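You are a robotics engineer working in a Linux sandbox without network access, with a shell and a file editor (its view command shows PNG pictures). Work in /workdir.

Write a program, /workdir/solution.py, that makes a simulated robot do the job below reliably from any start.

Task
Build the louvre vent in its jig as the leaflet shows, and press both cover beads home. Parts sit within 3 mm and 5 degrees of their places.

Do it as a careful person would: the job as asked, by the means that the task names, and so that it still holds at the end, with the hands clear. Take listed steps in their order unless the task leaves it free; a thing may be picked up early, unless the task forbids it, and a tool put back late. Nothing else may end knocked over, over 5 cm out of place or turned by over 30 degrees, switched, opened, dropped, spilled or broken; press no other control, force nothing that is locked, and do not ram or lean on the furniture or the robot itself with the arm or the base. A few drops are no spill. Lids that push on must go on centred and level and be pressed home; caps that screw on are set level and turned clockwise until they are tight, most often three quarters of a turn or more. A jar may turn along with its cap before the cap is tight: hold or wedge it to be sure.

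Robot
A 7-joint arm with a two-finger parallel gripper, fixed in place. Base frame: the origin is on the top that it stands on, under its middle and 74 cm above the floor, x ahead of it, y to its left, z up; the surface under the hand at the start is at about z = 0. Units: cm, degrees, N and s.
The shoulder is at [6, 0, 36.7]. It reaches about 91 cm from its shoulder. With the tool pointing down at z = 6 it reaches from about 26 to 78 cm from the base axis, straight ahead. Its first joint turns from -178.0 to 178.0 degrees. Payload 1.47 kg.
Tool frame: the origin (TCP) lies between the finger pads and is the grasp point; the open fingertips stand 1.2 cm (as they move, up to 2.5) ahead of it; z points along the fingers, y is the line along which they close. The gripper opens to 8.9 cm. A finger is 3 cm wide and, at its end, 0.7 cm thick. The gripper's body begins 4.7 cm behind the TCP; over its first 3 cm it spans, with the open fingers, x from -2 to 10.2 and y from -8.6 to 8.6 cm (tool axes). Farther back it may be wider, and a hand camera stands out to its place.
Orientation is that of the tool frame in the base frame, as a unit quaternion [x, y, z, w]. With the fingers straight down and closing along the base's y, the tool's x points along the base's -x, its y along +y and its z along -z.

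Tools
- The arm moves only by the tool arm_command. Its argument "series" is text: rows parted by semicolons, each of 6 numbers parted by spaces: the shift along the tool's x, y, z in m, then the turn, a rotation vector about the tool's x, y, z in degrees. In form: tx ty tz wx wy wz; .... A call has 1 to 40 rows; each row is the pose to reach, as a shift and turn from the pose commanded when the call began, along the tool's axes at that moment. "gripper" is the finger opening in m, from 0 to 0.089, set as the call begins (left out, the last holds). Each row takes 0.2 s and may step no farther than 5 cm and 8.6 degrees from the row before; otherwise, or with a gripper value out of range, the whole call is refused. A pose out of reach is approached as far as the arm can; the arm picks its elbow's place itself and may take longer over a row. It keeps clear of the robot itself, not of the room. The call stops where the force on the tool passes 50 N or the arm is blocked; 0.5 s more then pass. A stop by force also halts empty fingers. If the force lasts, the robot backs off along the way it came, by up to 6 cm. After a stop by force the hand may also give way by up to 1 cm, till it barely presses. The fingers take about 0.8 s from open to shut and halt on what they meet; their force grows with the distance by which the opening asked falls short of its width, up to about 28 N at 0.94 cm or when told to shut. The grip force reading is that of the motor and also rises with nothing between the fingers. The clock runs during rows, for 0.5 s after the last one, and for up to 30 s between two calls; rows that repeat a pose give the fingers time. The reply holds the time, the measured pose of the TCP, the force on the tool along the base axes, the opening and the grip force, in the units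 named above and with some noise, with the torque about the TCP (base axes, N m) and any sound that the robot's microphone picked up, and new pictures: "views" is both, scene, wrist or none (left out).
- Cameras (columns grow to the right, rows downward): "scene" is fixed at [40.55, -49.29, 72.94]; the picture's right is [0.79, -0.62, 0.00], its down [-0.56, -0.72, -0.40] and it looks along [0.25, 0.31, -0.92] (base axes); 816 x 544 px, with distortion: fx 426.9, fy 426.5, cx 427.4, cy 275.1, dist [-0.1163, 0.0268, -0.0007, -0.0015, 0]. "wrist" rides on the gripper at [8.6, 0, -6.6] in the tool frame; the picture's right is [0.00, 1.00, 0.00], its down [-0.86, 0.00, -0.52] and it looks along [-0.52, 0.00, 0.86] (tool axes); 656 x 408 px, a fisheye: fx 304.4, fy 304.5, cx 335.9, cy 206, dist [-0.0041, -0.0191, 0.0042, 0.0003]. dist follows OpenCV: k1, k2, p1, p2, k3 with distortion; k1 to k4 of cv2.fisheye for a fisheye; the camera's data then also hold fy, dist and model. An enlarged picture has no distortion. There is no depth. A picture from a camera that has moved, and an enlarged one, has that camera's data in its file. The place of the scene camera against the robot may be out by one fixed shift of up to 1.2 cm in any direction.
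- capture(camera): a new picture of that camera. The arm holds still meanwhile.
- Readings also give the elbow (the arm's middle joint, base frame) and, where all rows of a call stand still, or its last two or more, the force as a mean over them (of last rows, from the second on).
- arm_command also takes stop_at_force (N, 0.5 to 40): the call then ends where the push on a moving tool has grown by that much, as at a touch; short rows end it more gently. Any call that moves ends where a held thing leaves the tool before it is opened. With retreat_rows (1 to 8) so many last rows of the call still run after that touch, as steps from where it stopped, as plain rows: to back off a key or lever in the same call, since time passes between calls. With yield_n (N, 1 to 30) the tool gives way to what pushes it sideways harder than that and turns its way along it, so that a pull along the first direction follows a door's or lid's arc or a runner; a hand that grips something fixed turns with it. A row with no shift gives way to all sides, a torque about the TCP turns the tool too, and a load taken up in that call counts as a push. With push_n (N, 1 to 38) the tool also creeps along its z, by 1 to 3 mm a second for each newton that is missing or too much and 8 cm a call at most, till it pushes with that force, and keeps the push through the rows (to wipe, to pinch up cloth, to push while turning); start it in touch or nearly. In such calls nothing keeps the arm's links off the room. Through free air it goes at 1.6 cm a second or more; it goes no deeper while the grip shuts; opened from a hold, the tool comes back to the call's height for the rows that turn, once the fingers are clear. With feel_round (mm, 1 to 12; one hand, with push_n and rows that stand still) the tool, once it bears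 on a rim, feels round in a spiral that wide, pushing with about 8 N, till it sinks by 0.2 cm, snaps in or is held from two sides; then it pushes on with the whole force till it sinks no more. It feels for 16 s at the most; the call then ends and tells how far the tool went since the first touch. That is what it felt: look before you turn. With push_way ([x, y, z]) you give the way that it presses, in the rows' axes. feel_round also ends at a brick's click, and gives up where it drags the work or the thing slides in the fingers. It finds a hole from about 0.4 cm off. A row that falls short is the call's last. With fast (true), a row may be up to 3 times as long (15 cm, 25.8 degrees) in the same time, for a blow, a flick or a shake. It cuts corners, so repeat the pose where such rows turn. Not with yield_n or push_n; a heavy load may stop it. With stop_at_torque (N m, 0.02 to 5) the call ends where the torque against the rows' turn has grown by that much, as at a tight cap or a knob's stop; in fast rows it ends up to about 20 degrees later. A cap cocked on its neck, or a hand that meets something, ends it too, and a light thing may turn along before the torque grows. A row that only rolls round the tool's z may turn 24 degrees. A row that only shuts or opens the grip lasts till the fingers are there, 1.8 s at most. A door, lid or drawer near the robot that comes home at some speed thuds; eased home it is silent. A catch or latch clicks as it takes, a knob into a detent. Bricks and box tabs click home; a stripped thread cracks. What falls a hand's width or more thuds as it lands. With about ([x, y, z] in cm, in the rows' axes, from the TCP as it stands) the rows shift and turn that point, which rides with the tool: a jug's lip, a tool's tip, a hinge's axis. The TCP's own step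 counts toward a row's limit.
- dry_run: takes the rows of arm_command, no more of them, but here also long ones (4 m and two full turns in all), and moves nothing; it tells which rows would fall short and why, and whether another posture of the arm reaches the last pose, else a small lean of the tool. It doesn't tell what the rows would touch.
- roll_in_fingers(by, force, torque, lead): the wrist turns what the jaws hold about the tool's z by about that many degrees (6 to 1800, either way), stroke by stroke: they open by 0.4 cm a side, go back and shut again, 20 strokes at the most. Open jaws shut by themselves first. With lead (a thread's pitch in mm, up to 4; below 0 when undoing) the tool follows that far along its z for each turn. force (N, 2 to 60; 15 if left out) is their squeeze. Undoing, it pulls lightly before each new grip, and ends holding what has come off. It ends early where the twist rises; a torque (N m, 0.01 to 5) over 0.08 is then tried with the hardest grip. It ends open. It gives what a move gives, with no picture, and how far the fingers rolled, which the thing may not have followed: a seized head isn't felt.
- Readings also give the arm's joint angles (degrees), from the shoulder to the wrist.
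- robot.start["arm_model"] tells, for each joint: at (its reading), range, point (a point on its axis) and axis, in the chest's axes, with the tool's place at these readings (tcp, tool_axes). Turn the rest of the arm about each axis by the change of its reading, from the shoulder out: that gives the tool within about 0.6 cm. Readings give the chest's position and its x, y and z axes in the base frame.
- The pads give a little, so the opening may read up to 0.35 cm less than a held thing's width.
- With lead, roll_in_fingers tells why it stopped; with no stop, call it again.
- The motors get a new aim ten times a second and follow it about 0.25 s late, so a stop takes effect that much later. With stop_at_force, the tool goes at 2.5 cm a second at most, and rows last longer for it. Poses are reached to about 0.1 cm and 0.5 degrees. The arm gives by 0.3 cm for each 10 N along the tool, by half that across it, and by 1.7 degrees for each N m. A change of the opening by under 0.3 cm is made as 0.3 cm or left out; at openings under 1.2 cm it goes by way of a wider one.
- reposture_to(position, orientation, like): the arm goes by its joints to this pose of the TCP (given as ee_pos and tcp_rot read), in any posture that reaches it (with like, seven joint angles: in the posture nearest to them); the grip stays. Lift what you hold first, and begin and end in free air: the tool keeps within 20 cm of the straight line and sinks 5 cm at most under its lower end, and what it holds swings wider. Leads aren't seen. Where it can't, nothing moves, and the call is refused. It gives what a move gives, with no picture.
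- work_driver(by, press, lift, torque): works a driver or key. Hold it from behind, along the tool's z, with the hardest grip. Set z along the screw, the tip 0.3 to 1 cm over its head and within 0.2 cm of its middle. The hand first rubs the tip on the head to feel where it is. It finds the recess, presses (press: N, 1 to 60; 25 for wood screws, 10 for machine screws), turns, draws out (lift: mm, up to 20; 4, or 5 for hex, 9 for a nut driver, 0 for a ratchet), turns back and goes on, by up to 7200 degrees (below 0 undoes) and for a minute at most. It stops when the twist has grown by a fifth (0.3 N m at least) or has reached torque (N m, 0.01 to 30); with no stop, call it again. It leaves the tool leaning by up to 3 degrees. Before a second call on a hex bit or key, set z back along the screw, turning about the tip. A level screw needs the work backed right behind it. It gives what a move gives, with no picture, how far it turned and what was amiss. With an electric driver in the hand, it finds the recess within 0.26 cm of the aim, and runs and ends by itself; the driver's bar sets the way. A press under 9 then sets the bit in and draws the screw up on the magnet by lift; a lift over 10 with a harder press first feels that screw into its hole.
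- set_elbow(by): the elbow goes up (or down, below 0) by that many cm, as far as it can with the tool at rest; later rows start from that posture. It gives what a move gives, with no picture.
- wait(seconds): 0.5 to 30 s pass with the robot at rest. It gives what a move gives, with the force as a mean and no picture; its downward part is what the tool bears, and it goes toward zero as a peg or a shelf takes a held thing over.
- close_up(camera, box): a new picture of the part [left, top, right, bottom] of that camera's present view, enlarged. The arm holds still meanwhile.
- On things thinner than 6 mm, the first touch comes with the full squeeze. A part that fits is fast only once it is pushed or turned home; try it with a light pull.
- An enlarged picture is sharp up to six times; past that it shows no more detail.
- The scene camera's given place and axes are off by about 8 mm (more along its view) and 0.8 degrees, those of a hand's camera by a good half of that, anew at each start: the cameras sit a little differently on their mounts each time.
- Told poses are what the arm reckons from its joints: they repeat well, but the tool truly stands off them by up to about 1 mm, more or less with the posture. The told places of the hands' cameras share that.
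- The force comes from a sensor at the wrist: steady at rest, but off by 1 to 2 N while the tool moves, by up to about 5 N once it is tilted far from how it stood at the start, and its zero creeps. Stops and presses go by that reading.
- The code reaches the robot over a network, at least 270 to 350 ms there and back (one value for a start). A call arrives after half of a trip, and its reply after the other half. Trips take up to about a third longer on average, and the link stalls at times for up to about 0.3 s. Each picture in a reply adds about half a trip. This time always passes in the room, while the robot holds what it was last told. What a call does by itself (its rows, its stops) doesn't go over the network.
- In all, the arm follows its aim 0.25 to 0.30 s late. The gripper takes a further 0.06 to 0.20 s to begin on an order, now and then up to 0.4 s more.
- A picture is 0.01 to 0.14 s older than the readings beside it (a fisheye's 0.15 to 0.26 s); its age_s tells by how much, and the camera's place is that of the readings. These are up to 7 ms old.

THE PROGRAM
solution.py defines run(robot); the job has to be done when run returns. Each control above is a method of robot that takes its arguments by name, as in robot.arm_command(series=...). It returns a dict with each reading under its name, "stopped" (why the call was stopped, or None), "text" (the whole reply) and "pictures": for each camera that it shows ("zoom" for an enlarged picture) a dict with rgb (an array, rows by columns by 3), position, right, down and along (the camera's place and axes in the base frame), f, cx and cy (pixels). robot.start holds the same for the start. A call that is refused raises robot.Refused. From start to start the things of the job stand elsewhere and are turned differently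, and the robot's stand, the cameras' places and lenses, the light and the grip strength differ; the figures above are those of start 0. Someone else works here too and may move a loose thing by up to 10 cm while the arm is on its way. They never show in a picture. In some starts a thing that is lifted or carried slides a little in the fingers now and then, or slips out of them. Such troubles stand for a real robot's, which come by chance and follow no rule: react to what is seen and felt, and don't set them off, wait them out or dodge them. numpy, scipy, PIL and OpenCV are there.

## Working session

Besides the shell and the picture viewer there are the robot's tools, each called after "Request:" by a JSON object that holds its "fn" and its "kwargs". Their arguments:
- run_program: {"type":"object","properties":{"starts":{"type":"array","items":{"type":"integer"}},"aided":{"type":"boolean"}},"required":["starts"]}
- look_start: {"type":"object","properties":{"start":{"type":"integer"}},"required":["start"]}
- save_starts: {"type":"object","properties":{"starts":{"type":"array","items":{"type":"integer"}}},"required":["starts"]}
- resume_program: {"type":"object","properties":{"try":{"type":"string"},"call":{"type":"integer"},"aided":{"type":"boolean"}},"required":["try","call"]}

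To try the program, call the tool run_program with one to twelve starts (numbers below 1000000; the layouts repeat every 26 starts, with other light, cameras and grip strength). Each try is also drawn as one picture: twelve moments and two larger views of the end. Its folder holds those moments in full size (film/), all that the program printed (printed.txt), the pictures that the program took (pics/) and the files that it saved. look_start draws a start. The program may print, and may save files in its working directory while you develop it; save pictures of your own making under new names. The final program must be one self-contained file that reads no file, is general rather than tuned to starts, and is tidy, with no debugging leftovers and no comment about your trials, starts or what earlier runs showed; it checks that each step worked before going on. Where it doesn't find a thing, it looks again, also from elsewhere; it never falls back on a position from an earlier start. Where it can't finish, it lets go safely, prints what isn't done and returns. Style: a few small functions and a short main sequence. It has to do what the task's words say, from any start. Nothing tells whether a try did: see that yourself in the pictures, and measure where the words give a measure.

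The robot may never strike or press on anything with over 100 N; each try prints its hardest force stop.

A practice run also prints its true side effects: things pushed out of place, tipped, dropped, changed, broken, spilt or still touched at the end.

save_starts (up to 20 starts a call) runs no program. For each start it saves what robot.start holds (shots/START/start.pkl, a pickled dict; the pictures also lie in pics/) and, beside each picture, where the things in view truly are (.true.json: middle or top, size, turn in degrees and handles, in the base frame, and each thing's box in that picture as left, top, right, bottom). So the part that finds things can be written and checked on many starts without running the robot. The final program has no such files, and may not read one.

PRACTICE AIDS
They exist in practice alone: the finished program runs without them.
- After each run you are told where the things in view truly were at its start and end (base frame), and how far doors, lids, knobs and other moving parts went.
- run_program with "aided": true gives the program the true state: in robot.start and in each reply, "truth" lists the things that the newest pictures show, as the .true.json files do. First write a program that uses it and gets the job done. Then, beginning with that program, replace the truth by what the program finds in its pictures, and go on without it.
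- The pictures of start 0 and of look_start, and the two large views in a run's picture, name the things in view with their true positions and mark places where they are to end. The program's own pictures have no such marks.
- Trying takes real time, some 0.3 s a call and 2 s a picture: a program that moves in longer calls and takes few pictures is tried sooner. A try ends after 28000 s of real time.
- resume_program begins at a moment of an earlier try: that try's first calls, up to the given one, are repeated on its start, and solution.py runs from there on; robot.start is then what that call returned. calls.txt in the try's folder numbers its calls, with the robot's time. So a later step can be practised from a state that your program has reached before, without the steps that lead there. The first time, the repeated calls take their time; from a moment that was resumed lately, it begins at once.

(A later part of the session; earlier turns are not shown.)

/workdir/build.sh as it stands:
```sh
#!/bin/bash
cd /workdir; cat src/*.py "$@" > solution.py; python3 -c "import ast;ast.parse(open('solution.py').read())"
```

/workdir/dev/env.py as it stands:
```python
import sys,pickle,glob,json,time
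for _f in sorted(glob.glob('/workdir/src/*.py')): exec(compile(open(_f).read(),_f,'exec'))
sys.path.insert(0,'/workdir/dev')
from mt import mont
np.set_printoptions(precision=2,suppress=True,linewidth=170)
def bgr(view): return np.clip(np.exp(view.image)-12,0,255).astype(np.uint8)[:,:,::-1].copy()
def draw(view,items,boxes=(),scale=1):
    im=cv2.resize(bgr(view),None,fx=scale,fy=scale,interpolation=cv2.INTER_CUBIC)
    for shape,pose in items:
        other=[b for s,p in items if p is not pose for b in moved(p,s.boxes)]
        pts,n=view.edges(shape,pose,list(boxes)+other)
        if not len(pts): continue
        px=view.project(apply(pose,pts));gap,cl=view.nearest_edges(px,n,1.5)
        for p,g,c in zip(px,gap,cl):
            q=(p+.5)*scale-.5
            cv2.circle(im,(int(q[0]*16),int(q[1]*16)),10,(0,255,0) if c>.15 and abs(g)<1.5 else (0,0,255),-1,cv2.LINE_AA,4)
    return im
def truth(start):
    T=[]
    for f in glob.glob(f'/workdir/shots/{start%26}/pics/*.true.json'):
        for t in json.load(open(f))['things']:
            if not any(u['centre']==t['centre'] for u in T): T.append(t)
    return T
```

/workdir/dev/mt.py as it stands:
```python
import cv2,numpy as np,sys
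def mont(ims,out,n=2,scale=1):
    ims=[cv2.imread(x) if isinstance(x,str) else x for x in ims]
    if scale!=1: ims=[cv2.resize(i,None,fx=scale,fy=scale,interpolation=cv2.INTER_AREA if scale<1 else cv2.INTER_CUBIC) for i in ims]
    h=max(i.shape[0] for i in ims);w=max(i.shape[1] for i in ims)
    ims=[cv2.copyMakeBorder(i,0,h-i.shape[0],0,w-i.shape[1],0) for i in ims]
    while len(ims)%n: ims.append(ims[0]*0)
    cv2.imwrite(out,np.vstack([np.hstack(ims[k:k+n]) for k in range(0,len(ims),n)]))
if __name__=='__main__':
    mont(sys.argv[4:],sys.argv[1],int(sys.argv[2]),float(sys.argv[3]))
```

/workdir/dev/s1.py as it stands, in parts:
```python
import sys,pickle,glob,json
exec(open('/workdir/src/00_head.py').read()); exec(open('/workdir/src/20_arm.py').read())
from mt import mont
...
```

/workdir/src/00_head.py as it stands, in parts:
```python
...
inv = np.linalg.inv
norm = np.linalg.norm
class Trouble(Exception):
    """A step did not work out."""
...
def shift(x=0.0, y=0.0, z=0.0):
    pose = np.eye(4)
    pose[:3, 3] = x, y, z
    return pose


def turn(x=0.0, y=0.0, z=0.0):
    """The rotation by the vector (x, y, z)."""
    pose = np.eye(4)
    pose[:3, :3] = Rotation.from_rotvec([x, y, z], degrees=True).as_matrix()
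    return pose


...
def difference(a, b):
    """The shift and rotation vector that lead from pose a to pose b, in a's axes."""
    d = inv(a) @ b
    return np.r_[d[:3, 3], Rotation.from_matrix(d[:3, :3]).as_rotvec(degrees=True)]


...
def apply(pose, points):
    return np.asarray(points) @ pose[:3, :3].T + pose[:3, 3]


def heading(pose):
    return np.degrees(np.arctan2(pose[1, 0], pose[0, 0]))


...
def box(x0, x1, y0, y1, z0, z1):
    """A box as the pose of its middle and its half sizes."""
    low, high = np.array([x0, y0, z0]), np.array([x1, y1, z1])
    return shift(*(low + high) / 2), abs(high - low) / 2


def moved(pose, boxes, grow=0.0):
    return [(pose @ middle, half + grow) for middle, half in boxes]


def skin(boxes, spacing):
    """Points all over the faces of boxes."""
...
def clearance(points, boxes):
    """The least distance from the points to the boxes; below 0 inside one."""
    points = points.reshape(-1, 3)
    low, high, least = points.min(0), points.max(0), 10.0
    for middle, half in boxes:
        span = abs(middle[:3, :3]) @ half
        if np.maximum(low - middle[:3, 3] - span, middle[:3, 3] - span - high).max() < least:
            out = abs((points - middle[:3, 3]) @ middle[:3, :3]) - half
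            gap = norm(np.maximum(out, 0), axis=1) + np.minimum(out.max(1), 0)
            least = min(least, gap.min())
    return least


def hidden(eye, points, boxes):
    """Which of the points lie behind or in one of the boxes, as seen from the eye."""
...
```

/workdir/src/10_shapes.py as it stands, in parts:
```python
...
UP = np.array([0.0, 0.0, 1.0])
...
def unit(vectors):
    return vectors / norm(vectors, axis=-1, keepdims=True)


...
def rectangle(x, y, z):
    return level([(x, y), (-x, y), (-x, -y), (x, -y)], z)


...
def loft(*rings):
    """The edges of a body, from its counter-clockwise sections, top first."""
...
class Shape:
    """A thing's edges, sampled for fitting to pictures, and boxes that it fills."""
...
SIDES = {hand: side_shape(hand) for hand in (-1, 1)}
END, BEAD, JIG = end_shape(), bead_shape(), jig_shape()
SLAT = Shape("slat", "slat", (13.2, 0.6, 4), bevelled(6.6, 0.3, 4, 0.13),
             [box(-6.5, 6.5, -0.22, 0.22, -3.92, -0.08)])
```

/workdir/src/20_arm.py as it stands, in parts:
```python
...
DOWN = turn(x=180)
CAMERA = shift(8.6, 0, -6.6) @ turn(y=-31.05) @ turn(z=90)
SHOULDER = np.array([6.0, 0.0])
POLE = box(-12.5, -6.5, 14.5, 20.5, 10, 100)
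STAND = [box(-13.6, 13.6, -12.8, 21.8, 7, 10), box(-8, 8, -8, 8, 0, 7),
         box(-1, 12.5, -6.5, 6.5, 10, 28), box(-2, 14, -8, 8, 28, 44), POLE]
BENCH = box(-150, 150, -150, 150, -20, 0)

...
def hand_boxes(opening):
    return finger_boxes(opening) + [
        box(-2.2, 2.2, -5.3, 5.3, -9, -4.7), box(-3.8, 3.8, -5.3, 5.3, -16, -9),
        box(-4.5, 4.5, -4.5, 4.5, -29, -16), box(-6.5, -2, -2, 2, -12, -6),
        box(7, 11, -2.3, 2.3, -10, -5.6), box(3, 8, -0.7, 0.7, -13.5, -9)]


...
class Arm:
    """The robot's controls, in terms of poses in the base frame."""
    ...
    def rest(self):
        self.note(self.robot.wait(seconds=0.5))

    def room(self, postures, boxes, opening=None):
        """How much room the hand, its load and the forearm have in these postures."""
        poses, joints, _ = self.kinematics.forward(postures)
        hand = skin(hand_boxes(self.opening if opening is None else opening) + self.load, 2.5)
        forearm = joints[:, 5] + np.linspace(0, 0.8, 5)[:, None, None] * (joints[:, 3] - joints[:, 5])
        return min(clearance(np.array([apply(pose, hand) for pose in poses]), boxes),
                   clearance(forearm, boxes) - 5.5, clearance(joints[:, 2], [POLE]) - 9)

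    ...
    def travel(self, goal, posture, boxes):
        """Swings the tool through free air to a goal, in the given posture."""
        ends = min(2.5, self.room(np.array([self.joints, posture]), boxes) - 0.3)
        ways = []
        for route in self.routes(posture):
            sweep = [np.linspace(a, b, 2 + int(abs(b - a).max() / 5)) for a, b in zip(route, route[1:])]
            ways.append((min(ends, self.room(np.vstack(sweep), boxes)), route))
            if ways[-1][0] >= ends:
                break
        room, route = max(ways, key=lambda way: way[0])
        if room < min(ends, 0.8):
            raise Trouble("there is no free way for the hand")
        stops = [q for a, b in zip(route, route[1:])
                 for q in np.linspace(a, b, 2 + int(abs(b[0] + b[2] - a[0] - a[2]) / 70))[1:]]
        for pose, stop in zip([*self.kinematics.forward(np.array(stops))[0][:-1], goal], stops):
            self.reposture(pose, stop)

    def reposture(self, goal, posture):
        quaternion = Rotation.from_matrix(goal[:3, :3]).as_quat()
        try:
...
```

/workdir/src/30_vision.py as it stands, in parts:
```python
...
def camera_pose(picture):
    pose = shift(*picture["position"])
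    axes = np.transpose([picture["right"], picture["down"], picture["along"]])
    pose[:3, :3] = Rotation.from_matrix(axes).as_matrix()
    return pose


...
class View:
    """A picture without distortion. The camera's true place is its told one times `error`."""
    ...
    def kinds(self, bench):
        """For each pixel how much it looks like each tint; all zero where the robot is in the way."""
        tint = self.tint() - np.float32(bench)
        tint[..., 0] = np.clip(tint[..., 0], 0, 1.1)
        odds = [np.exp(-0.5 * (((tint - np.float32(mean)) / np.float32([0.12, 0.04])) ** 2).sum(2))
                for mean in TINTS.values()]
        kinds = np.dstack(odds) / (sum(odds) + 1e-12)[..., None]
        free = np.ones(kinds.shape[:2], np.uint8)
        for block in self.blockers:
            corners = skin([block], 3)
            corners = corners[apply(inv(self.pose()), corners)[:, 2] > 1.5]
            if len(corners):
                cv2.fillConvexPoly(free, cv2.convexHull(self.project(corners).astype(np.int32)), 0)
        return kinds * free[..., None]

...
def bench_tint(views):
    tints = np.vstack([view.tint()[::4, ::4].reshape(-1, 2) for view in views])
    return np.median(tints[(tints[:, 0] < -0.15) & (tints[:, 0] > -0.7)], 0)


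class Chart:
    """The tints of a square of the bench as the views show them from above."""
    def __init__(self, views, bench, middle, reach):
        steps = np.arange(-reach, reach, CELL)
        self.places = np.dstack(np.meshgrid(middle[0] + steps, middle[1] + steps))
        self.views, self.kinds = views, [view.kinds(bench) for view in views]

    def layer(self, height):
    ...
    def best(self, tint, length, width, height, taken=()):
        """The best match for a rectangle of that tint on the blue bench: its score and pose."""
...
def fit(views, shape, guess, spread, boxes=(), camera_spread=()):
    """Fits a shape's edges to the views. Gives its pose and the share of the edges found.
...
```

View /workdir/pics/m.png

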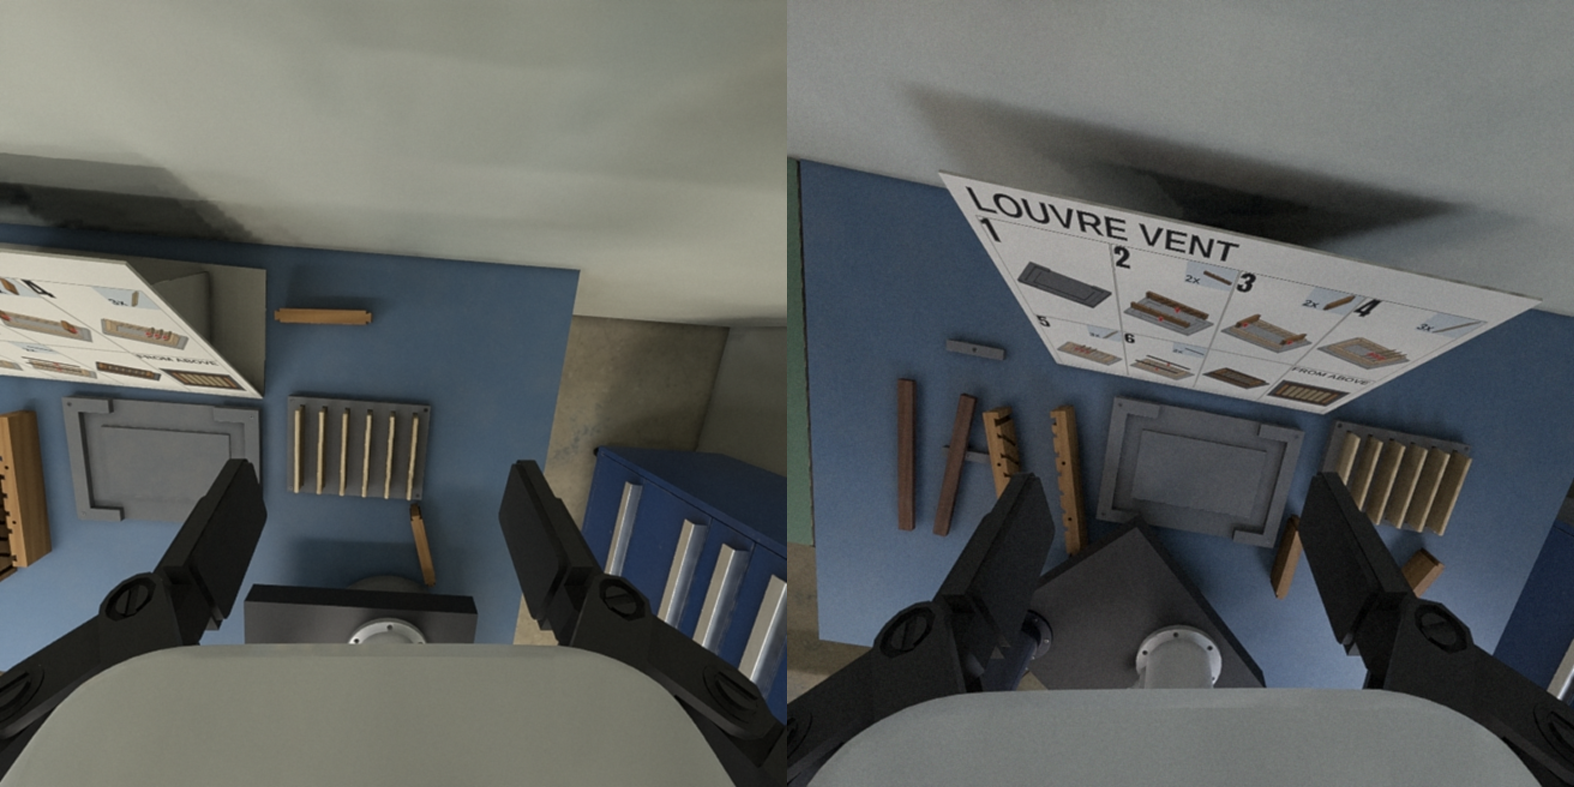

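```bash
cd /workdir && cat >> src/10_shapes.py <<'EOF'
LEAFLET = Shape("leaflet", "other", (42, 19.3, 26.5), loft(rectangle(21, 0.15, 26.5), rectangle(21, 9.65, 0)),
                [(shift(y=9.65 * s) @ turn(x=20 * s) @ shift(y=-1.5 * s, z=14.1), np.array([21, 1.5, 14]))
                 for s in (-1, 1)], 1.0)

# What is screwed to the bench beside the jig, and the wall behind it, in the jig's frame.
SLOTS = [shift(21.8 + 3.5 * k, 5, 4.5) @ turn(z=90) for k in range(6)]
RACK = box(19.2, 41.9, -3.2, 13.2, 0, 1.7)
RESTS = [box(-40.6, -32.4, y - 0.8, y + 0.8, 0, 1.1) for y in (-3.5, 13.5)]
WALL = box(-150, 150, 33.5, 60, 0, 150)
EOF
python3 - <<'EOF'
import re
p='/workdir/src/20_arm.py';s=open(p).read()
s=s.replace('''CAMERA = shift(8.6, 0, -6.6) @ turn(y=-31.05) @ turn(z=90)
''','')
s=s.replace('''STAND = [box(-13.6, 13.6, -12.8, 21.8, 7, 10), box(-8, 8, -8, 8, 0, 7),
         box(-1, 12.5, -6.5, 6.5, 10, 28), box(-2, 14, -8, 8, 28, 44), POLE]''','''STAND = [box(-13.6, 13.6, -12.8, 21.8, 7, 10), box(-8, 8, -8, 8, 0, 7),
         box(-1, 12.5, -6.5, 6.5, 10, 28), box(-2, 14, -8, 8, 28, 44), POLE,
         *[(turn(z=angle), np.array([12, 4, 2])) for angle in range(0, 180, 36)]]''')
s=s.replace('''            self.reposture(pose, stop)

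''','''            self.reposture(pose, stop)
        self.rest()

''')
open(p,'w').write(s)
p='/workdir/src/30_vision.py';s=open(p).read()
s=s.replace('''        for block in self.blockers:
            corners = skin([block], 3)''','''        for block in moved(np.eye(4), self.blockers, 0.7):
            corners = skin([block], 3)''')
s=s.replace('''[:, 2] > 1.5]
            if len(corners):''','''[:, 2] > 3]
            if len(corners):''')
s=s.replace('''        self.views, self.kinds = views, [view.kinds(bench) for view in views]
''','''        self.views, self.kinds = views, [view.kinds(bench) for view in views]
''')
open(p,'w').write(s)
EOF
cat > src/40_scene.py <<'EOF'


# ---------------------------------------------------------------- the scene

ON_BENCH = np.array([0.6, 0.6, 0.1, 0.3, 0.3, 2.0])
HEIGHTS = {"side": 4.0, "end": 4.0, "bead": 1.6}


class Part:
    def __init__(self, shape, pose):
        self.shape, self.pose, self.fitted = shape, pose, False

    def boxes(self):
        return moved(self.pose, self.shape.boxes)

    def corners(self):
        half = self.shape.size / 2
        return apply(self.pose, list(product((-1, 1), (-1, 1), (-2, 0))) * half)


class Scene:
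    """What the hand's camera has found out about the bench."""

    def __init__(self, robot, arm):
        self.robot, self.arm = robot, arm
        self.lens = robot.start["pictures"]["wrist"]
        self.mount, self.error = inv(arm.tcp) @ camera_pose(self.lens), np.eye(4)
        self.fixtures, self.parts = STAND + [BENCH], []
        self.jig = self.bench = None

    def boxes(self, *but):
        return self.fixtures + [b for part in self.parts if part not in but for b in part.boxes()]

    def look(self, points=None):
        """An enlarged picture that takes in the points."""
        frame, size = [111, 0, 561, 408], np.array(self.lens["rgb"].shape[1::-1])
        if points is not None:
            seen = apply(inv(self.arm.tcp @ self.mount @ self.error), points)
            angles = unit(seen[:, :2] + 1e-9) * np.arctan2(norm(seen[:, :2], axis=1), seen[:, 2])[:, None]
            pixels = np.clip(self.lens["f"] * angles + (self.lens["cx"], self.lens["cy"]), (125, 14), size - (110, 60))
            low, high = pixels.min(0) - 14, pixels.max(0) + 14
            frame = [int(v) for v in (*low, *high)]
        picture = self.robot.close_up(camera="wrist", box=frame)["pictures"]["zoom"]
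        return View(picture, self.error, moved(self.arm.tcp, hand_boxes(self.arm.opening)) + [STAND[0], POLE])

    def view(self, points, distance=17, yaws=range(0, 360, 30), pitches=(-20, 0, 20, 40), but=()):
        """Takes the camera to a handy place from where the points can be seen, and looks."""
        goals = [shift(*points.mean(0)) @ turn(z=yaw) @ DOWN @ turn(y=pitch) @ shift(z=-distance - more)
                 for yaw, pitch, more in product(yaws, pitches, (0, 8))]
        postures, costs = self.arm.kinematics.postures(goals)
        costs += abs(postures - self.arm.joints).max(2) / 200
        for k, goal in enumerate(goals):
            eye = (goal @ self.mount)[:3, 3]
            costs[k] += (3 * hidden(eye, points + 0.3 * UP, self.boxes(*but)).mean()
                         + 4 * (1 - unit(eye - points.mean(0))[2]) + 0.5 * (k % 2))
        for k, seed in zip(*np.unravel_index(np.argsort(costs, None), costs.shape)):
            if np.isfinite(costs[k, seed]) and self.arm.room(postures[k, seed][None], self.boxes()) > 2.5:
                self.arm.travel(goals[k], postures[k, seed], self.boxes())
                return self.look(points)
        raise Trouble("there is no place to look from")

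    def sweep(self, first=-100):
        """Pictures of the whole bench, from a ring around the robot."""
        views = []
        for bearing in range(first, 115, 26):
            goal = shift(*SHOULDER) @ turn(z=bearing) @ shift(42, 0, 41) @ DOWN @ turn(y=20)
            postures, costs = self.arm.kinematics.postures([goal])
            self.arm.travel(goal, postures[0, costs.argmin()], self.boxes())
            views.append(self.look())
        return views

    def find_jig(self, views):
        """Finds the jig, and with it all that is fixed to the bench, and the leaflet."""
        self.bench = bench_tint(views)
        score, jig = Chart(views, self.bench, (30, 8), 60).best("grey", 29.8, 20.6, 1.2)
        if score < 0.9:
            raise Trouble("the jig is not to be seen")
        jig[2, 3] = 0
        if jig[:2, 1] @ (jig[:2, 3] - SHOULDER) < 0:
            jig = jig @ turn(z=180)
        self.jig, _ = fit(views, JIG, jig, [1, 1, 0.2, 0.3, 0.3, 2])
        leaflet, share = fit(views, LEAFLET, self.jig @ shift(-4, 22.7), [5, 1.5, 0.2, 0.3, 0.3, 2.5])
        self.leaflet = leaflet, share
        card = moved(leaflet, LEAFLET.boxes, 0.3)
        if share < 0.3:
            card = moved(self.jig @ shift(-4, 22), [(m, h + [8, 0, 0]) for m, h in LEAFLET.boxes])
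        self.fixtures += card + moved(self.jig, JIG.boxes + RESTS + [RACK, WALL])
        for view in views:
            view.blockers += card

    def calibrate(self):
        """Finds the camera's true place on the hand from pictures of the jig from all round."""
        corners, views = apply(self.jig, rectangle(15.5, 11, 1)), []
        for yaw, pitches in zip(range(0, 360, 90), ((0, -15), (30, 15), (15, 0), (30, 15))):
            yaws = heading(self.jig) + yaw + np.array([-20, 0, 20])
            views.append(self.view(corners, 15, yaws, pitches))
        return views
EOF
cat > dev/t_look.py <<'EOF'

import pickle
def run(robot):
    arm=Arm(robot);sc=Scene(robot,arm);log={}
    V=sc.sweep();sc.find_jig(V);log['survey']=V;log['jig']=sc.jig;log['bench']=sc.bench;log['leaflet']=sc.leaflet
    C=Chart(V,sc.bench,(30,8),85)
    taken=[(sc.jig,(29.8,20.6)),(sc.jig@shift(30.55,5),(23,17))]
    for shape in (SIDES[1],SIDES[1],END,END,BEAD,BEAD):
        s,P=C.best(shape.tint,*shape.size[:2],HEIGHTS[shape.name],taken)
        taken.append((P,shape.size));sc.parts.append(Part(shape,P))
    sc.parts+=[Part(SLAT,sc.jig@s) for s in SLOTS]
    log['cal']=sc.calibrate()
    log['parts']=[(p.shape.name,p.pose,sc.view(p.corners(),but=[p])) for p in sc.parts[:6]]
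    log['rack']=sc.view(np.vstack([p.corners() for p in sc.parts[6:]]),14,but=sc.parts[6:])
    log['fixtures']=sc.fixtures
    def plain(o):
        if isinstance(o,View):
            d=dict(o.__dict__);d['image']=d['image'].astype(np.float16);d['isview']=1;return d
        if isinstance(o,dict): return {k:plain(v) for k,v in o.items()}
        if isinstance(o,(list,tuple)): return [plain(v) for v in o]
        return o
    pickle.dump(plain(log),open('log.pkl','wb'))
EOF
cat >> dev/env.py <<'EOF'
def unplain(o,err):
    if isinstance(o,dict) and o.get('isview'):
        v=View.__new__(View);v.__dict__.update(o);v.image=v.image.astype(np.float32)
        if err is not None: v.error=err
        return v
    if isinstance(o,dict): return {k:unplain(v,err) for k,v in o.items()}
    if isinstance(o,(list,tuple)): return [unplain(v,err) for v in o]
    return o
def load(run,share=True):
    return unplain(pickle.load(open(f'/workdir/runs/{run}/log.pkl','rb')),np.eye(4) if share else None)
EOF
cat > dev/s2.py <<'EOF'
from env import *
ims=[]
class R: pass
for d in ['008_start13']+['009_start%d'%k for k in (0,2,3,4,8,9,11,14,16,21,23,25)]:
    L=pickle.load(open(f'/workdir/runs/{d}/survey.pkl','rb'));T=truth(int(d.split('start')[1]))
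    t0=time.time()
    V=[View(p,np.eye(4),moved(tcp,hand_boxes(op))+STAND[:1]+[POLE]) for p,tcp,op in L]
    sc=Scene.__new__(Scene);sc.fixtures=[];sc.find_jig(V);J=sc.jig
    out=f'{d} jig {J[:3,3]} {heading(J):.1f} leaf {difference(J,sc.leaflet[0])[[0,1,5]]} {sc.leaflet[1]:.2f}|'
    C=Chart(V,sc.bench,(30,8),85)
    taken=[(J,(29.8,20.6)),(J@shift(30.55,5),(23,17))]
    for name,tint,l,w,h,n in (('side','wood',25.4,2.2,4,3),('end','wood',13.4,1.8,4,3),('bead','bead',25.4,2.2,1.6,3)):
        out+=' '+name
        for k in range(n):
            s,P=C.best(tint,l,w,h,taken)
            if k<2: taken.append((P,(l,w)))
            e=min(norm(np.array(t['centre'][:2])-P[:2,3]) for t in T if name in t['name'])
            out+=f' {s:.2f}'+(f'({e:.1f})' if k<2 else '')
    print(out,round(time.time()-t0,1))
EOF
cd dev && python3 s2.py
```

```text
008_start13 jig [34.62 -7.82 -0.13] -90.6 leaf [-7.17 22.52  2.42] 0.51| side 1.14(0.4) 1.01(1.0) 0.52 end 1.13(0.6) 1.10(0.4) 0.35 bead 1.17(0.3) 1.05(0.4) 0.22 12.2
009_start0 jig [35.14 -7.56  0.02] -90.2 leaf [-2.49 22.85  0.65] 0.56| side 1.15(0.6) 1.01(1.5) 0.54 end 1.20(0.4) 1.19(0.4) 0.77 bead 1.29(0.5) 1.21(0.5) 0.23 11.7
009_start2 jig [23.05 27.14  0.18] -45.1 leaf [-2.71 22.73 -0.54] 0.46| side 1.20(0.6) 1.19(0.7) 0.51 end 1.23(0.8) 1.20(0.6) 0.38 bead 1.28(0.4) 1.24(0.1) 0.28 12.7
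009_start3 jig [22.88 19.64 -0.31] -44.5 leaf [-3.45 23.13 -0.48] 0.53| side 1.15(0.4) 1.03(0.8) 0.50 end 1.11(0.1) 1.08(0.6) 0.36 bead 1.27(0.2) 1.20(0.3) 0.26 12.6
009_start4 jig [22.9  26.72  0.01] -44.6 leaf [-2.56 23.78  0.16] 0.52| side 1.18(0.6) 1.13(0.6) 0.57 end 1.22(0.5) 1.16(0.7) 0.29 bead 1.24(0.9) 1.08(1.1) 0.25 12.6
009_start8 jig [ 30.18 -12.39  -0.28] -90.3 leaf [-2.85 23.26  1.03] 0.30| side 0.93(0.9) 0.78(1.2) 0.48 end 1.21(0.8) 1.04(0.4) 0.43 bead 1.17(0.5) 0.81(0.6) 0.23 12.4
009_start9 jig [35.24  2.72 -0.24] -90.0 leaf [-2.82 24.02  0.9 ] 0.46| side 1.17(1.0) 1.15(0.5) 0.59 end 1.19(0.8) 1.12(0.7) 0.30 bead 1.29(0.8) 1.23(0.5) 0.26 12.5
009_start11 jig [ 35.17 -12.69  -0.11] -90.0 leaf [-5.84 22.32  2.04] 0.51| side 1.06(0.2) 0.98(0.5) 0.57 end 1.17(1.0) 1.08(0.5) 0.37 bead 1.21(0.5) 0.83(0.2) 0.21 12.2
009_start14 jig [35.24 -2.56  0.  ] -89.7 leaf [-6.57 22.49 -0.89] 0.44| side 1.13(0.8) 0.95(1.8) 0.55 end 1.16(0.3) 1.14(0.4) 0.40 bead 1.28(0.7) 1.26(0.5) 0.22 12.2
009_start16 jig [35.3  -7.7   0.13] -90.0 leaf [-2.61 23.98 -0.19] 0.52| side 1.12(0.5) 1.08(0.4) 0.63 end 1.18(0.3) 1.08(0.6) 0.36 bead 1.24(0.5) 1.07(0.9) 0.24 12.2
009_start21 jig [50.28 -1.6   0.22] -45.0 leaf [-2.51 22.74 -3.46] 0.39| side 1.11(0.3) 1.08(0.6) 0.50 end 1.17(1.2) 1.17(1.5) 0.61 bead 1.25(0.5) 1.24(0.7) 0.23 12.5
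009_start23 jig [30.68 38.1  -0.4 ] -90.1 leaf [-5.56 21.85 -0.11] 0.45| side 1.21(0.5) 1.16(0.8) 0.50 end 0.92(0.3) 0.50(2.2) 0.39 bead 1.14(0.5) 1.14(0.5) 0.32 12.2
009_start25 jig [44.43  5.04  0.17] -45.2 leaf [-9.54 24.01  1.33] 0.37| side 1.12(0.6) 1.12(0.5) 0.61 end 1.20(0.4) 1.19(0.2) 0.72 bead 1.22(0.4) 1.17(0.8) 0.24 11.8
```

```bash
cd /workdir && ./build.sh dev/t_look.py
```

```text
(no output)
```

Request:
{"fn": "run_program", "kwargs": {"starts": [3,8,13,14,16,21,23]}}

```text
start 3: the program crashed; ended at 40 s after 30 calls; force stops 0; side effects: none; picture: runs/010_start3/film.png
truly, at the start (base frame, cm): louvre slat middle [41.9, 7.6, 2.5], turned -45.0 degrees; louvre slat middle [44.4, 5.1, 2.5], turned -45.0 degrees; louvre slat middle [46.8, 2.7, 2.5], turned -45.0 degrees; louvre slat middle [49.3, 0.2, 2.5], turned -45.0 degrees; louvre slat middle [51.8, -2.3, 2.5], turned -45.0 degrees; louvre slat middle [54.3, -4.8, 2.5], turned -45.0 degrees; louvre side middle [5.5, 29.7, 2.0], turned 58.0 degrees; louvre end middle [41.6, -17.6, 2.0], turned 113.0 degrees; louvre side middle [-2.6, 35.0, 2.0], turned 58.0 degrees; louvre end middle [27.5, -0.9, 2.0], turned -47.0 degrees; cover bead middle [-8.2, 42.4, 1.1], turned 36.0 degrees; cover bead middle [-13.3, 48.0, 0.9], turned -134.0 degrees; leaflet middle [37.0, 38.3, 13.3], turned -45.0 degrees
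truly, at the end (base frame, cm): louvre slat middle [41.9, 7.6, 2.5], turned -45.0 degrees; louvre slat middle [44.4, 5.1, 2.5], turned -45.0 degrees; louvre slat middle [46.8, 2.7, 2.5], turned -45.0 degrees; louvre slat middle [49.3, 0.2, 2.5], turned -45.0 degrees; louvre slat middle [51.8, -2.3, 2.5], turned -45.0 degrees; louvre slat middle [54.3, -4.8, 2.5], turned -45.0 degrees; louvre side middle [5.5, 29.7, 2.0], turned 58.0 degrees; louvre end middle [41.6, -17.6, 2.0], turned 113.0 degrees; louvre side middle [-2.6, 35.0, 2.0], turned 58.0 degrees; louvre end middle [27.5, -0.9, 2.0], turned -47.0 degrees; cover bead middle [-8.2, 42.4, 1.1], turned 36.0 degrees; cover bead middle [-13.3, 48.0, 0.9], turned -134.0 degrees
Traceback (most recent call last):
  File "solution.py", line 737, in run
    log['cal']=sc.calibrate()
               ~~~~~~~~~~~~^^
  File "solution.py", line 724, in calibrate
    views.append(self.view(corners, 15, yaws, pitches))
                 ~~~~~~~~~^^^^^^^^^^^^^^^^^^^^^^^^^^^^
  File "solution.py", line 688, in view
    raise Trouble("there is no place to look from")
<run_path>.Trouble: there is no place to look from

start 8: the program crashed; ended at 36 s after 27 calls; force stops 0; side effects: none; picture: runs/010_start8/film.png
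truly, at the start (base frame, cm): louvre slat middle [35.0, -34.3, 2.5], turned -90.0 degrees; louvre slat middle [35.0, -37.8, 2.5], turned -90.0 degrees; louvre slat middle [35.0, -41.3, 2.5], turned -90.0 degrees; louvre slat middle [35.0, -44.8, 2.5], turned -90.0 degrees; louvre slat middle [35.0, -48.3, 2.5], turned -90.0 degrees; louvre slat middle [35.0, -51.8, 2.5], turned -90.0 degrees; louvre side middle [25.6, 6.9, 2.0], turned -12.0 degrees; louvre end middle [19.7, -33.7, 2.0], turned 27.0 degrees; louvre side middle [21.3, 14.2, 2.0], turned 3.0 degrees; louvre end middle [32.2, -60.3, 2.0], turned -79.0 degrees; cover bead middle [35.0, 21.3, 1.2], turned 0.0 degrees; cover bead middle [31.0, 30.4, 1.1], turned -173.0 degrees; leaflet middle [52.9, -9.1, 13.3], turned -88.0 degrees
truly, at the end (base frame, cm): louvre slat middle [35.0, -34.3, 2.5], turned -90.0 degrees; louvre slat middle [35.0, -37.8, 2.5], turned -90.0 degrees; louvre slat middle [35.0, -41.3, 2.5], turned -90.0 degrees; louvre slat middle [35.0, -44.8, 2.5], turned -90.0 degrees; louvre slat middle [35.0, -48.3, 2.5], turned -90.0 degrees; louvre slat middle [35.0, -51.8, 2.5], turned -90.0 degrees; louvre side middle [25.6, 6.9, 2.0], turned -12.0 degrees; louvre end middle [19.7, -33.7, 2.0], turned 27.0 degrees; louvre side middle [21.3, 14.2, 2.0], turned 3.0 degrees; louvre end middle [32.2, -60.3, 2.0], turned -79.0 degrees; cover bead middle [35.0, 21.3, 1.2], turned 0.0 degrees; cover bead middle [31.0, 30.4, 1.1], turned -173.0 degrees
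Traceback (most recent call last):
  File "solution.py", line 737, in run
    log['cal']=sc.calibrate()
               ~~~~~~~~~~~~^^
  File "solution.py", line 724, in calibrate
    views.append(self.view(corners, 15, yaws, pitches))
                 ~~~~~~~~~^^^^^^^^^^^^^^^^^^^^^^^^^^^^
  File "solution.py", line 688, in view
    raise Trouble("there is no place to look from")
<run_path>.Trouble: there is no place to look from

start 13: the program crashed; ended at 35 s after 27 calls; force stops 0; side effects: none; picture: runs/010_start13/film.png
truly, at the start (base frame, cm): louvre slat middle [40.0, -29.2, 2.5], turned -90.0 degrees; louvre slat middle [40.0, -32.7, 2.5], turned -90.0 degrees; louvre slat middle [40.0, -36.2, 2.5], turned -90.0 degrees; louvre slat middle [40.0, -39.7, 2.5], turned -90.0 degrees; louvre slat middle [40.0, -43.2, 2.5], turned -90.0 degrees; louvre slat middle [40.0, -46.7, 2.5], turned -90.0 degrees; louvre side middle [23.5, 9.1, 2.0], turned 11.0 degrees; louvre end middle [3.5, -26.1, 2.0], turned -101.0 degrees; louvre side middle [27.1, 19.0, 2.0], turned -4.0 degrees; louvre end middle [15.9, -36.5, 2.0], turned -167.0 degrees; cover bead middle [40.0, 26.3, 1.2], turned 0.0 degrees; cover bead middle [34.2, 37.4, 0.9], turned -176.0 degrees
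truly, at the end (base frame, cm): louvre slat middle [40.0, -29.2, 2.5], turned -90.0 degrees; louvre slat middle [40.0, -32.7, 2.5], turned -90.0 degrees; louvre slat middle [40.0, -36.2, 2.5], turned -90.0 degrees; louvre slat middle [40.0, -39.7, 2.5], turned -90.0 degrees; louvre slat middle [40.0, -43.2, 2.5], turned -90.0 degrees; louvre slat middle [40.0, -46.7, 2.5], turned -90.0 degrees; louvre side middle [23.5, 9.1, 2.0], turned 11.0 degrees; louvre end middle [3.5, -26.1, 2.0], turned -101.0 degrees; louvre side middle [27.1, 19.0, 2.0], turned -4.0 degrees; louvre end middle [15.9, -36.5, 2.0], turned -167.0 degrees; cover bead middle [40.0, 26.3, 1.2], turned 0.0 degrees; cover bead middle [34.2, 37.4, 0.9], turned -176.0 degrees
Traceback (most recent call last):
  File "solution.py", line 737, in run
    log['cal']=sc.calibrate()
               ~~~~~~~~~~~~^^
  File "solution.py", line 724, in calibrate
    views.append(self.view(corners, 15, yaws, pitches))
                 ~~~~~~~~~^^^^^^^^^^^^^^^^^^^^^^^^^^^^
  File "solution.py", line 688, in view
    raise Trouble("there is no place to look from")
<run_path>.Trouble: there is no place to look from

start 14: the program crashed; ended at 36 s after 28 calls; force stops 0; side effects: none; picture: runs/010_start14/film.png
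truly, at the start (base frame, cm): louvre slat middle [40.0, -24.3, 2.5], turned -90.0 degrees; louvre slat middle [40.0, -27.8, 2.5], turned -90.0 degrees; louvre slat middle [40.0, -31.3, 2.5], turned -90.0 degrees; louvre slat middle [40.0, -34.8, 2.5], turned -90.0 degrees; louvre slat middle [40.0, -38.3, 2.5], turned -90.0 degrees; louvre slat middle [40.0, -41.8, 2.5], turned -90.0 degrees; louvre side middle [21.7, 15.0, 2.0], turned -4.0 degrees; louvre end middle [21.7, -25.2, 2.0], turned -4.0 degrees; louvre side middle [29.5, 22.9, 2.0], turned 1.0 degrees; louvre end middle [18.1, -38.2, 2.0], turned 102.0 degrees; cover bead middle [40.0, 31.3, 1.2], turned 0.0 degrees; cover bead middle [36.4, 45.6, 0.9], turned -38.0 degrees; leaflet middle [57.1, 3.6, 13.3], turned -90.0 degrees
truly, at the end (base frame, cm): louvre slat middle [40.0, -24.3, 2.5], turned -90.0 degrees; louvre slat middle [40.0, -27.8, 2.5], turned -90.0 degrees; louvre slat middle [40.0, -31.3, 2.5], turned -90.0 degrees; louvre slat middle [40.0, -34.8, 2.5], turned -90.0 degrees; louvre slat middle [40.0, -38.3, 2.5], turned -90.0 degrees; louvre slat middle [40.0, -41.8, 2.5], turned -90.0 degrees; louvre side middle [21.7, 15.0, 2.0], turned -4.0 degrees; louvre end middle [21.7, -25.2, 2.0], turned -4.0 degrees; louvre side middle [29.5, 22.9, 2.0], turned 1.0 degrees; louvre end middle [18.1, -38.2, 2.0], turned 102.0 degrees; cover bead middle [40.0, 31.3, 1.2], turned 0.0 degrees; cover bead middle [36.4, 45.6, 0.9], turned -38.0 degrees
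Traceback (most recent call last):
  File "solution.py", line 737, in run
    log['cal']=sc.calibrate()
               ~~~~~~~~~~~~^^
  File "solution.py", line 724, in calibrate
    views.append(self.view(corners, 15, yaws, pitches))
                 ~~~~~~~~~^^^^^^^^^^^^^^^^^^^^^^^^^^^^
  File "solution.py", line 688, in view
    raise Trouble("there is no place to look from")
<run_path>.Trouble: there is no place to look from

start 16: the program crashed; ended at 39 s after 27 calls; force stops 0; side effects: none; picture: runs/010_start16/film.png
truly, at the start (base frame, cm): louvre slat middle [40.0, -29.3, 2.5], turned -90.0 degrees; louvre slat middle [40.0, -32.8, 2.5], turned -90.0 degrees; louvre slat middle [40.0, -36.3, 2.5], turned -90.0 degrees; louvre slat middle [40.0, -39.8, 2.5], turned -90.0 degrees; louvre slat middle [40.0, -43.3, 2.5], turned -90.0 degrees; louvre slat middle [40.0, -46.8, 2.5], turned -90.0 degrees; louvre side middle [32.1, 11.1, 2.0], turned 3.0 degrees; louvre end middle [16.5, -28.9, 2.0], turned 63.0 degrees; louvre side middle [38.0, 20.4, 2.0], turned 1.0 degrees; louvre end middle [35.3, -54.3, 2.0], turned 126.0 degrees; cover bead middle [40.0, 26.3, 1.2], turned 0.0 degrees; cover bead middle [42.7, 40.6, 0.8], turned 139.0 degrees
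truly, at the end (base frame, cm): louvre slat middle [40.0, -29.3, 2.5], turned -90.0 degrees; louvre slat middle [40.0, -32.8, 2.5], turned -90.0 degrees; louvre slat middle [40.0, -36.3, 2.5], turned -90.0 degrees; louvre slat middle [40.0, -39.8, 2.5], turned -90.0 degrees; louvre slat middle [40.0, -43.3, 2.5], turned -90.0 degrees; louvre slat middle [40.0, -46.8, 2.5], turned -90.0 degrees; louvre side middle [32.1, 11.1, 2.0], turned 3.0 degrees; louvre end middle [16.5, -28.9, 2.0], turned 63.0 degrees; louvre side middle [38.0, 20.4, 2.0], turned 1.0 degrees; louvre end middle [35.3, -54.3, 2.0], turned 126.0 degrees; cover bead middle [40.0, 26.3, 1.2], turned 0.0 degrees; cover bead middle [42.7, 40.6, 0.8], turned 139.0 degrees
Traceback (most recent call last):
  File "solution.py", line 737, in run
    log['cal']=sc.calibrate()
               ~~~~~~~~~~~~^^
  File "solution.py", line 724, in calibrate
    views.append(self.view(corners, 15, yaws, pitches))
                 ~~~~~~~~~^^^^^^^^^^^^^^^^^^^^^^^^^^^^
  File "solution.py", line 688, in view
    raise Trouble("there is no place to look from")
<run_path>.Trouble: there is no place to look from

start 21: the program crashed; ended at 37 s after 27 calls; force stops 0; side effects: none; picture: runs/010_start21/film.png
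truly, at the start (base frame, cm): louvre slat middle [70.2, -13.6, 2.5], turned -45.0 degrees; louvre slat middle [72.7, -16.1, 2.5], turned -45.0 degrees; louvre slat middle [75.1, -18.5, 2.5], turned -45.0 degrees; louvre slat middle [77.6, -21.0, 2.5], turned -45.0 degrees; louvre slat middle [80.1, -23.5, 2.5], turned -45.0 degrees; louvre slat middle [82.6, -26.0, 2.5], turned -45.0 degrees; louvre side middle [32.5, 8.8, 2.0], turned 47.0 degrees; louvre end middle [48.0, -23.7, 2.0], turned -138.0 degrees; louvre side middle [30.8, 14.6, 2.0], turned 47.0 degrees; louvre end middle [46.5, -35.6, 2.0], turned 30.0 degrees; cover bead middle [25.8, 33.9, 0.9], turned -135.0 degrees; cover bead middle [30.0, 25.0, 1.2], turned 56.0 degrees; leaflet middle [64.8, 16.6, 13.3], turned -48.0 degrees
truly, at the end (base frame, cm): 
Traceback (most recent call last):
  File "solution.py", line 737, in run
    log['cal']=sc.calibrate()
               ~~~~~~~~~~~~^^
  File "solution.py", line 724, in calibrate
    views.append(self.view(corners, 15, yaws, pitches))
                 ~~~~~~~~~^^^^^^^^^^^^^^^^^^^^^^^^^^^^
  File "solution.py", line 688, in view
    raise Trouble("there is no place to look from")
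<run_path>.Trouble: there is no place to look from

start 23: the program crashed; ended at 40 s after 30 calls; force stops 0; side effects: none; picture: runs/010_start23/film.png
truly, at the start (base frame, cm): louvre slat middle [35.0, 15.8, 2.5], turned -90.0 degrees; louvre slat middle [35.0, 12.3, 2.5], turned -90.0 degrees; louvre slat middle [35.0, 8.8, 2.5], turned -90.0 degrees; louvre slat middle [35.0, 5.3, 2.5], turned -90.0 degrees; louvre slat middle [35.0, 1.8, 2.5], turned -90.0 degrees; louvre slat middle [35.0, -1.7, 2.5], turned -90.0 degrees; louvre side middle [24.6, 60.0, 2.0], turned -2.0 degrees; louvre end middle [19.0, -5.0, 2.0], turned 107.0 degrees; louvre side middle [20.2, 66.8, 2.0], turned -1.0 degrees; louvre end middle [55.2, 12.5, 2.0], turned -177.0 degrees; cover bead middle [35.0, 71.3, 1.2], turned 0.0 degrees; cover bead middle [24.5, 78.5, 1.1], turned 164.0 degrees; leaflet middle [52.2, 43.0, 13.3], turned -91.0 degrees
truly, at the end (base frame, cm): louvre slat middle [35.0, 15.8, 2.5], turned -90.0 degrees; louvre slat middle [35.0, 12.3, 2.5], turned -90.0 degrees; louvre slat middle [35.0, 8.8, 2.5], turned -90.0 degrees; louvre slat middle [35.0, 5.3, 2.5], turned -90.0 degrees; louvre slat middle [35.0, 1.8, 2.5], turned -90.0 degrees; louvre slat middle [35.0, -1.7, 2.5], turned -90.0 degrees; louvre side middle [24.6, 60.0, 2.0], turned -2.0 degrees; louvre end middle [19.0, -5.0, 2.0], turned 107.0 degrees; louvre side middle [20.2, 66.8, 2.0], turned -1.0 degrees; louvre end middle [55.2, 12.5, 2.0], turned -177.0 degrees; cover bead middle [35.0, 71.3, 1.2], turned 0.0 degrees; cover bead middle [24.5, 78.5, 1.1], turned 164.0 degrees
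Traceback (most recent call last):
  File "solution.py", line 737, in run
    log['cal']=sc.calibrate()
               ~~~~~~~~~~~~^^
  File "solution.py", line 724, in calibrate
    views.append(self.view(corners, 15, yaws, pitches))
                 ~~~~~~~~~^^^^^^^^^^^^^^^^^^^^^^^^^^^^
  File "solution.py", line 688, in view
    raise Trouble("there is no place to look from")
<run_path>.Trouble: there is no place to look from
```

```bash
cd /workdir && sed -i 's/points.max(0), 10.0/points.max(0), 14.0/' src/00_head.py && ./build.sh dev/t_look.py
```

```text
(no output)
```

Request:
{"fn": "run_program", "kwargs": {"starts": [13]}}

```text
start 13: the program crashed; ended at 51 s after 31 calls; force stops 0; side effects: none; picture: runs/011_start13/film.png
truly, at the start (base frame, cm): louvre slat middle [40.0, -29.2, 2.5], turned -90.0 degrees; louvre slat middle [40.0, -32.7, 2.5], turned -90.0 degrees; louvre slat middle [40.0, -36.2, 2.5], turned -90.0 degrees; louvre slat middle [40.0, -39.7, 2.5], turned -90.0 degrees; louvre slat middle [40.0, -43.2, 2.5], turned -90.0 degrees; louvre slat middle [40.0, -46.7, 2.5], turned -90.0 degrees; louvre side middle [23.5, 9.1, 2.0], turned 11.0 degrees; louvre end middle [3.5, -26.1, 2.0], turned -101.0 degrees; louvre side middle [27.1, 19.0, 2.0], turned -4.0 degrees; louvre end middle [15.9, -36.5, 2.0], turned -167.0 degrees; cover bead middle [40.0, 26.3, 1.2], turned 0.0 degrees; cover bead middle [34.2, 37.4, 0.9], turned -176.0 degrees
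truly, at the end (base frame, cm): louvre slat middle [40.0, -29.2, 2.5], turned -90.0 degrees; louvre slat middle [40.0, -32.7, 2.5], turned -90.0 degrees; louvre slat middle [40.0, -36.2, 2.5], turned -90.0 degrees; louvre slat middle [40.0, -39.7, 2.5], turned -90.0 degrees; louvre slat middle [40.0, -43.2, 2.5], turned -90.0 degrees; louvre slat middle [40.0, -46.7, 2.5], turned -90.0 degrees; louvre side middle [23.5, 9.1, 2.0], turned 11.0 degrees; louvre end middle [3.5, -26.1, 2.0], turned -101.0 degrees; louvre side middle [27.1, 19.0, 2.0], turned -4.0 degrees; louvre end middle [15.9, -36.5, 2.0], turned -167.0 degrees; cover bead middle [40.0, 26.3, 1.2], turned 0.0 degrees; cover bead middle [34.2, 37.4, 0.9], turned -176.0 degrees; leaflet middle [57.6, -0.4, 13.3], turned -87.0 degrees
Traceback (most recent call last):
  File "solution.py", line 737, in run
    log['cal']=sc.calibrate()
               ~~~~~~~~~~~~^^
  File "solution.py", line 724, in calibrate
    views.append(self.view(corners, 15, yaws, pitches))
                 ~~~~~~~~~^^^^^^^^^^^^^^^^^^^^^^^^^^^^
  File "solution.py", line 688, in view
    raise Trouble("there is no place to look from")
<run_path>.Trouble: there is no place to look from
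```

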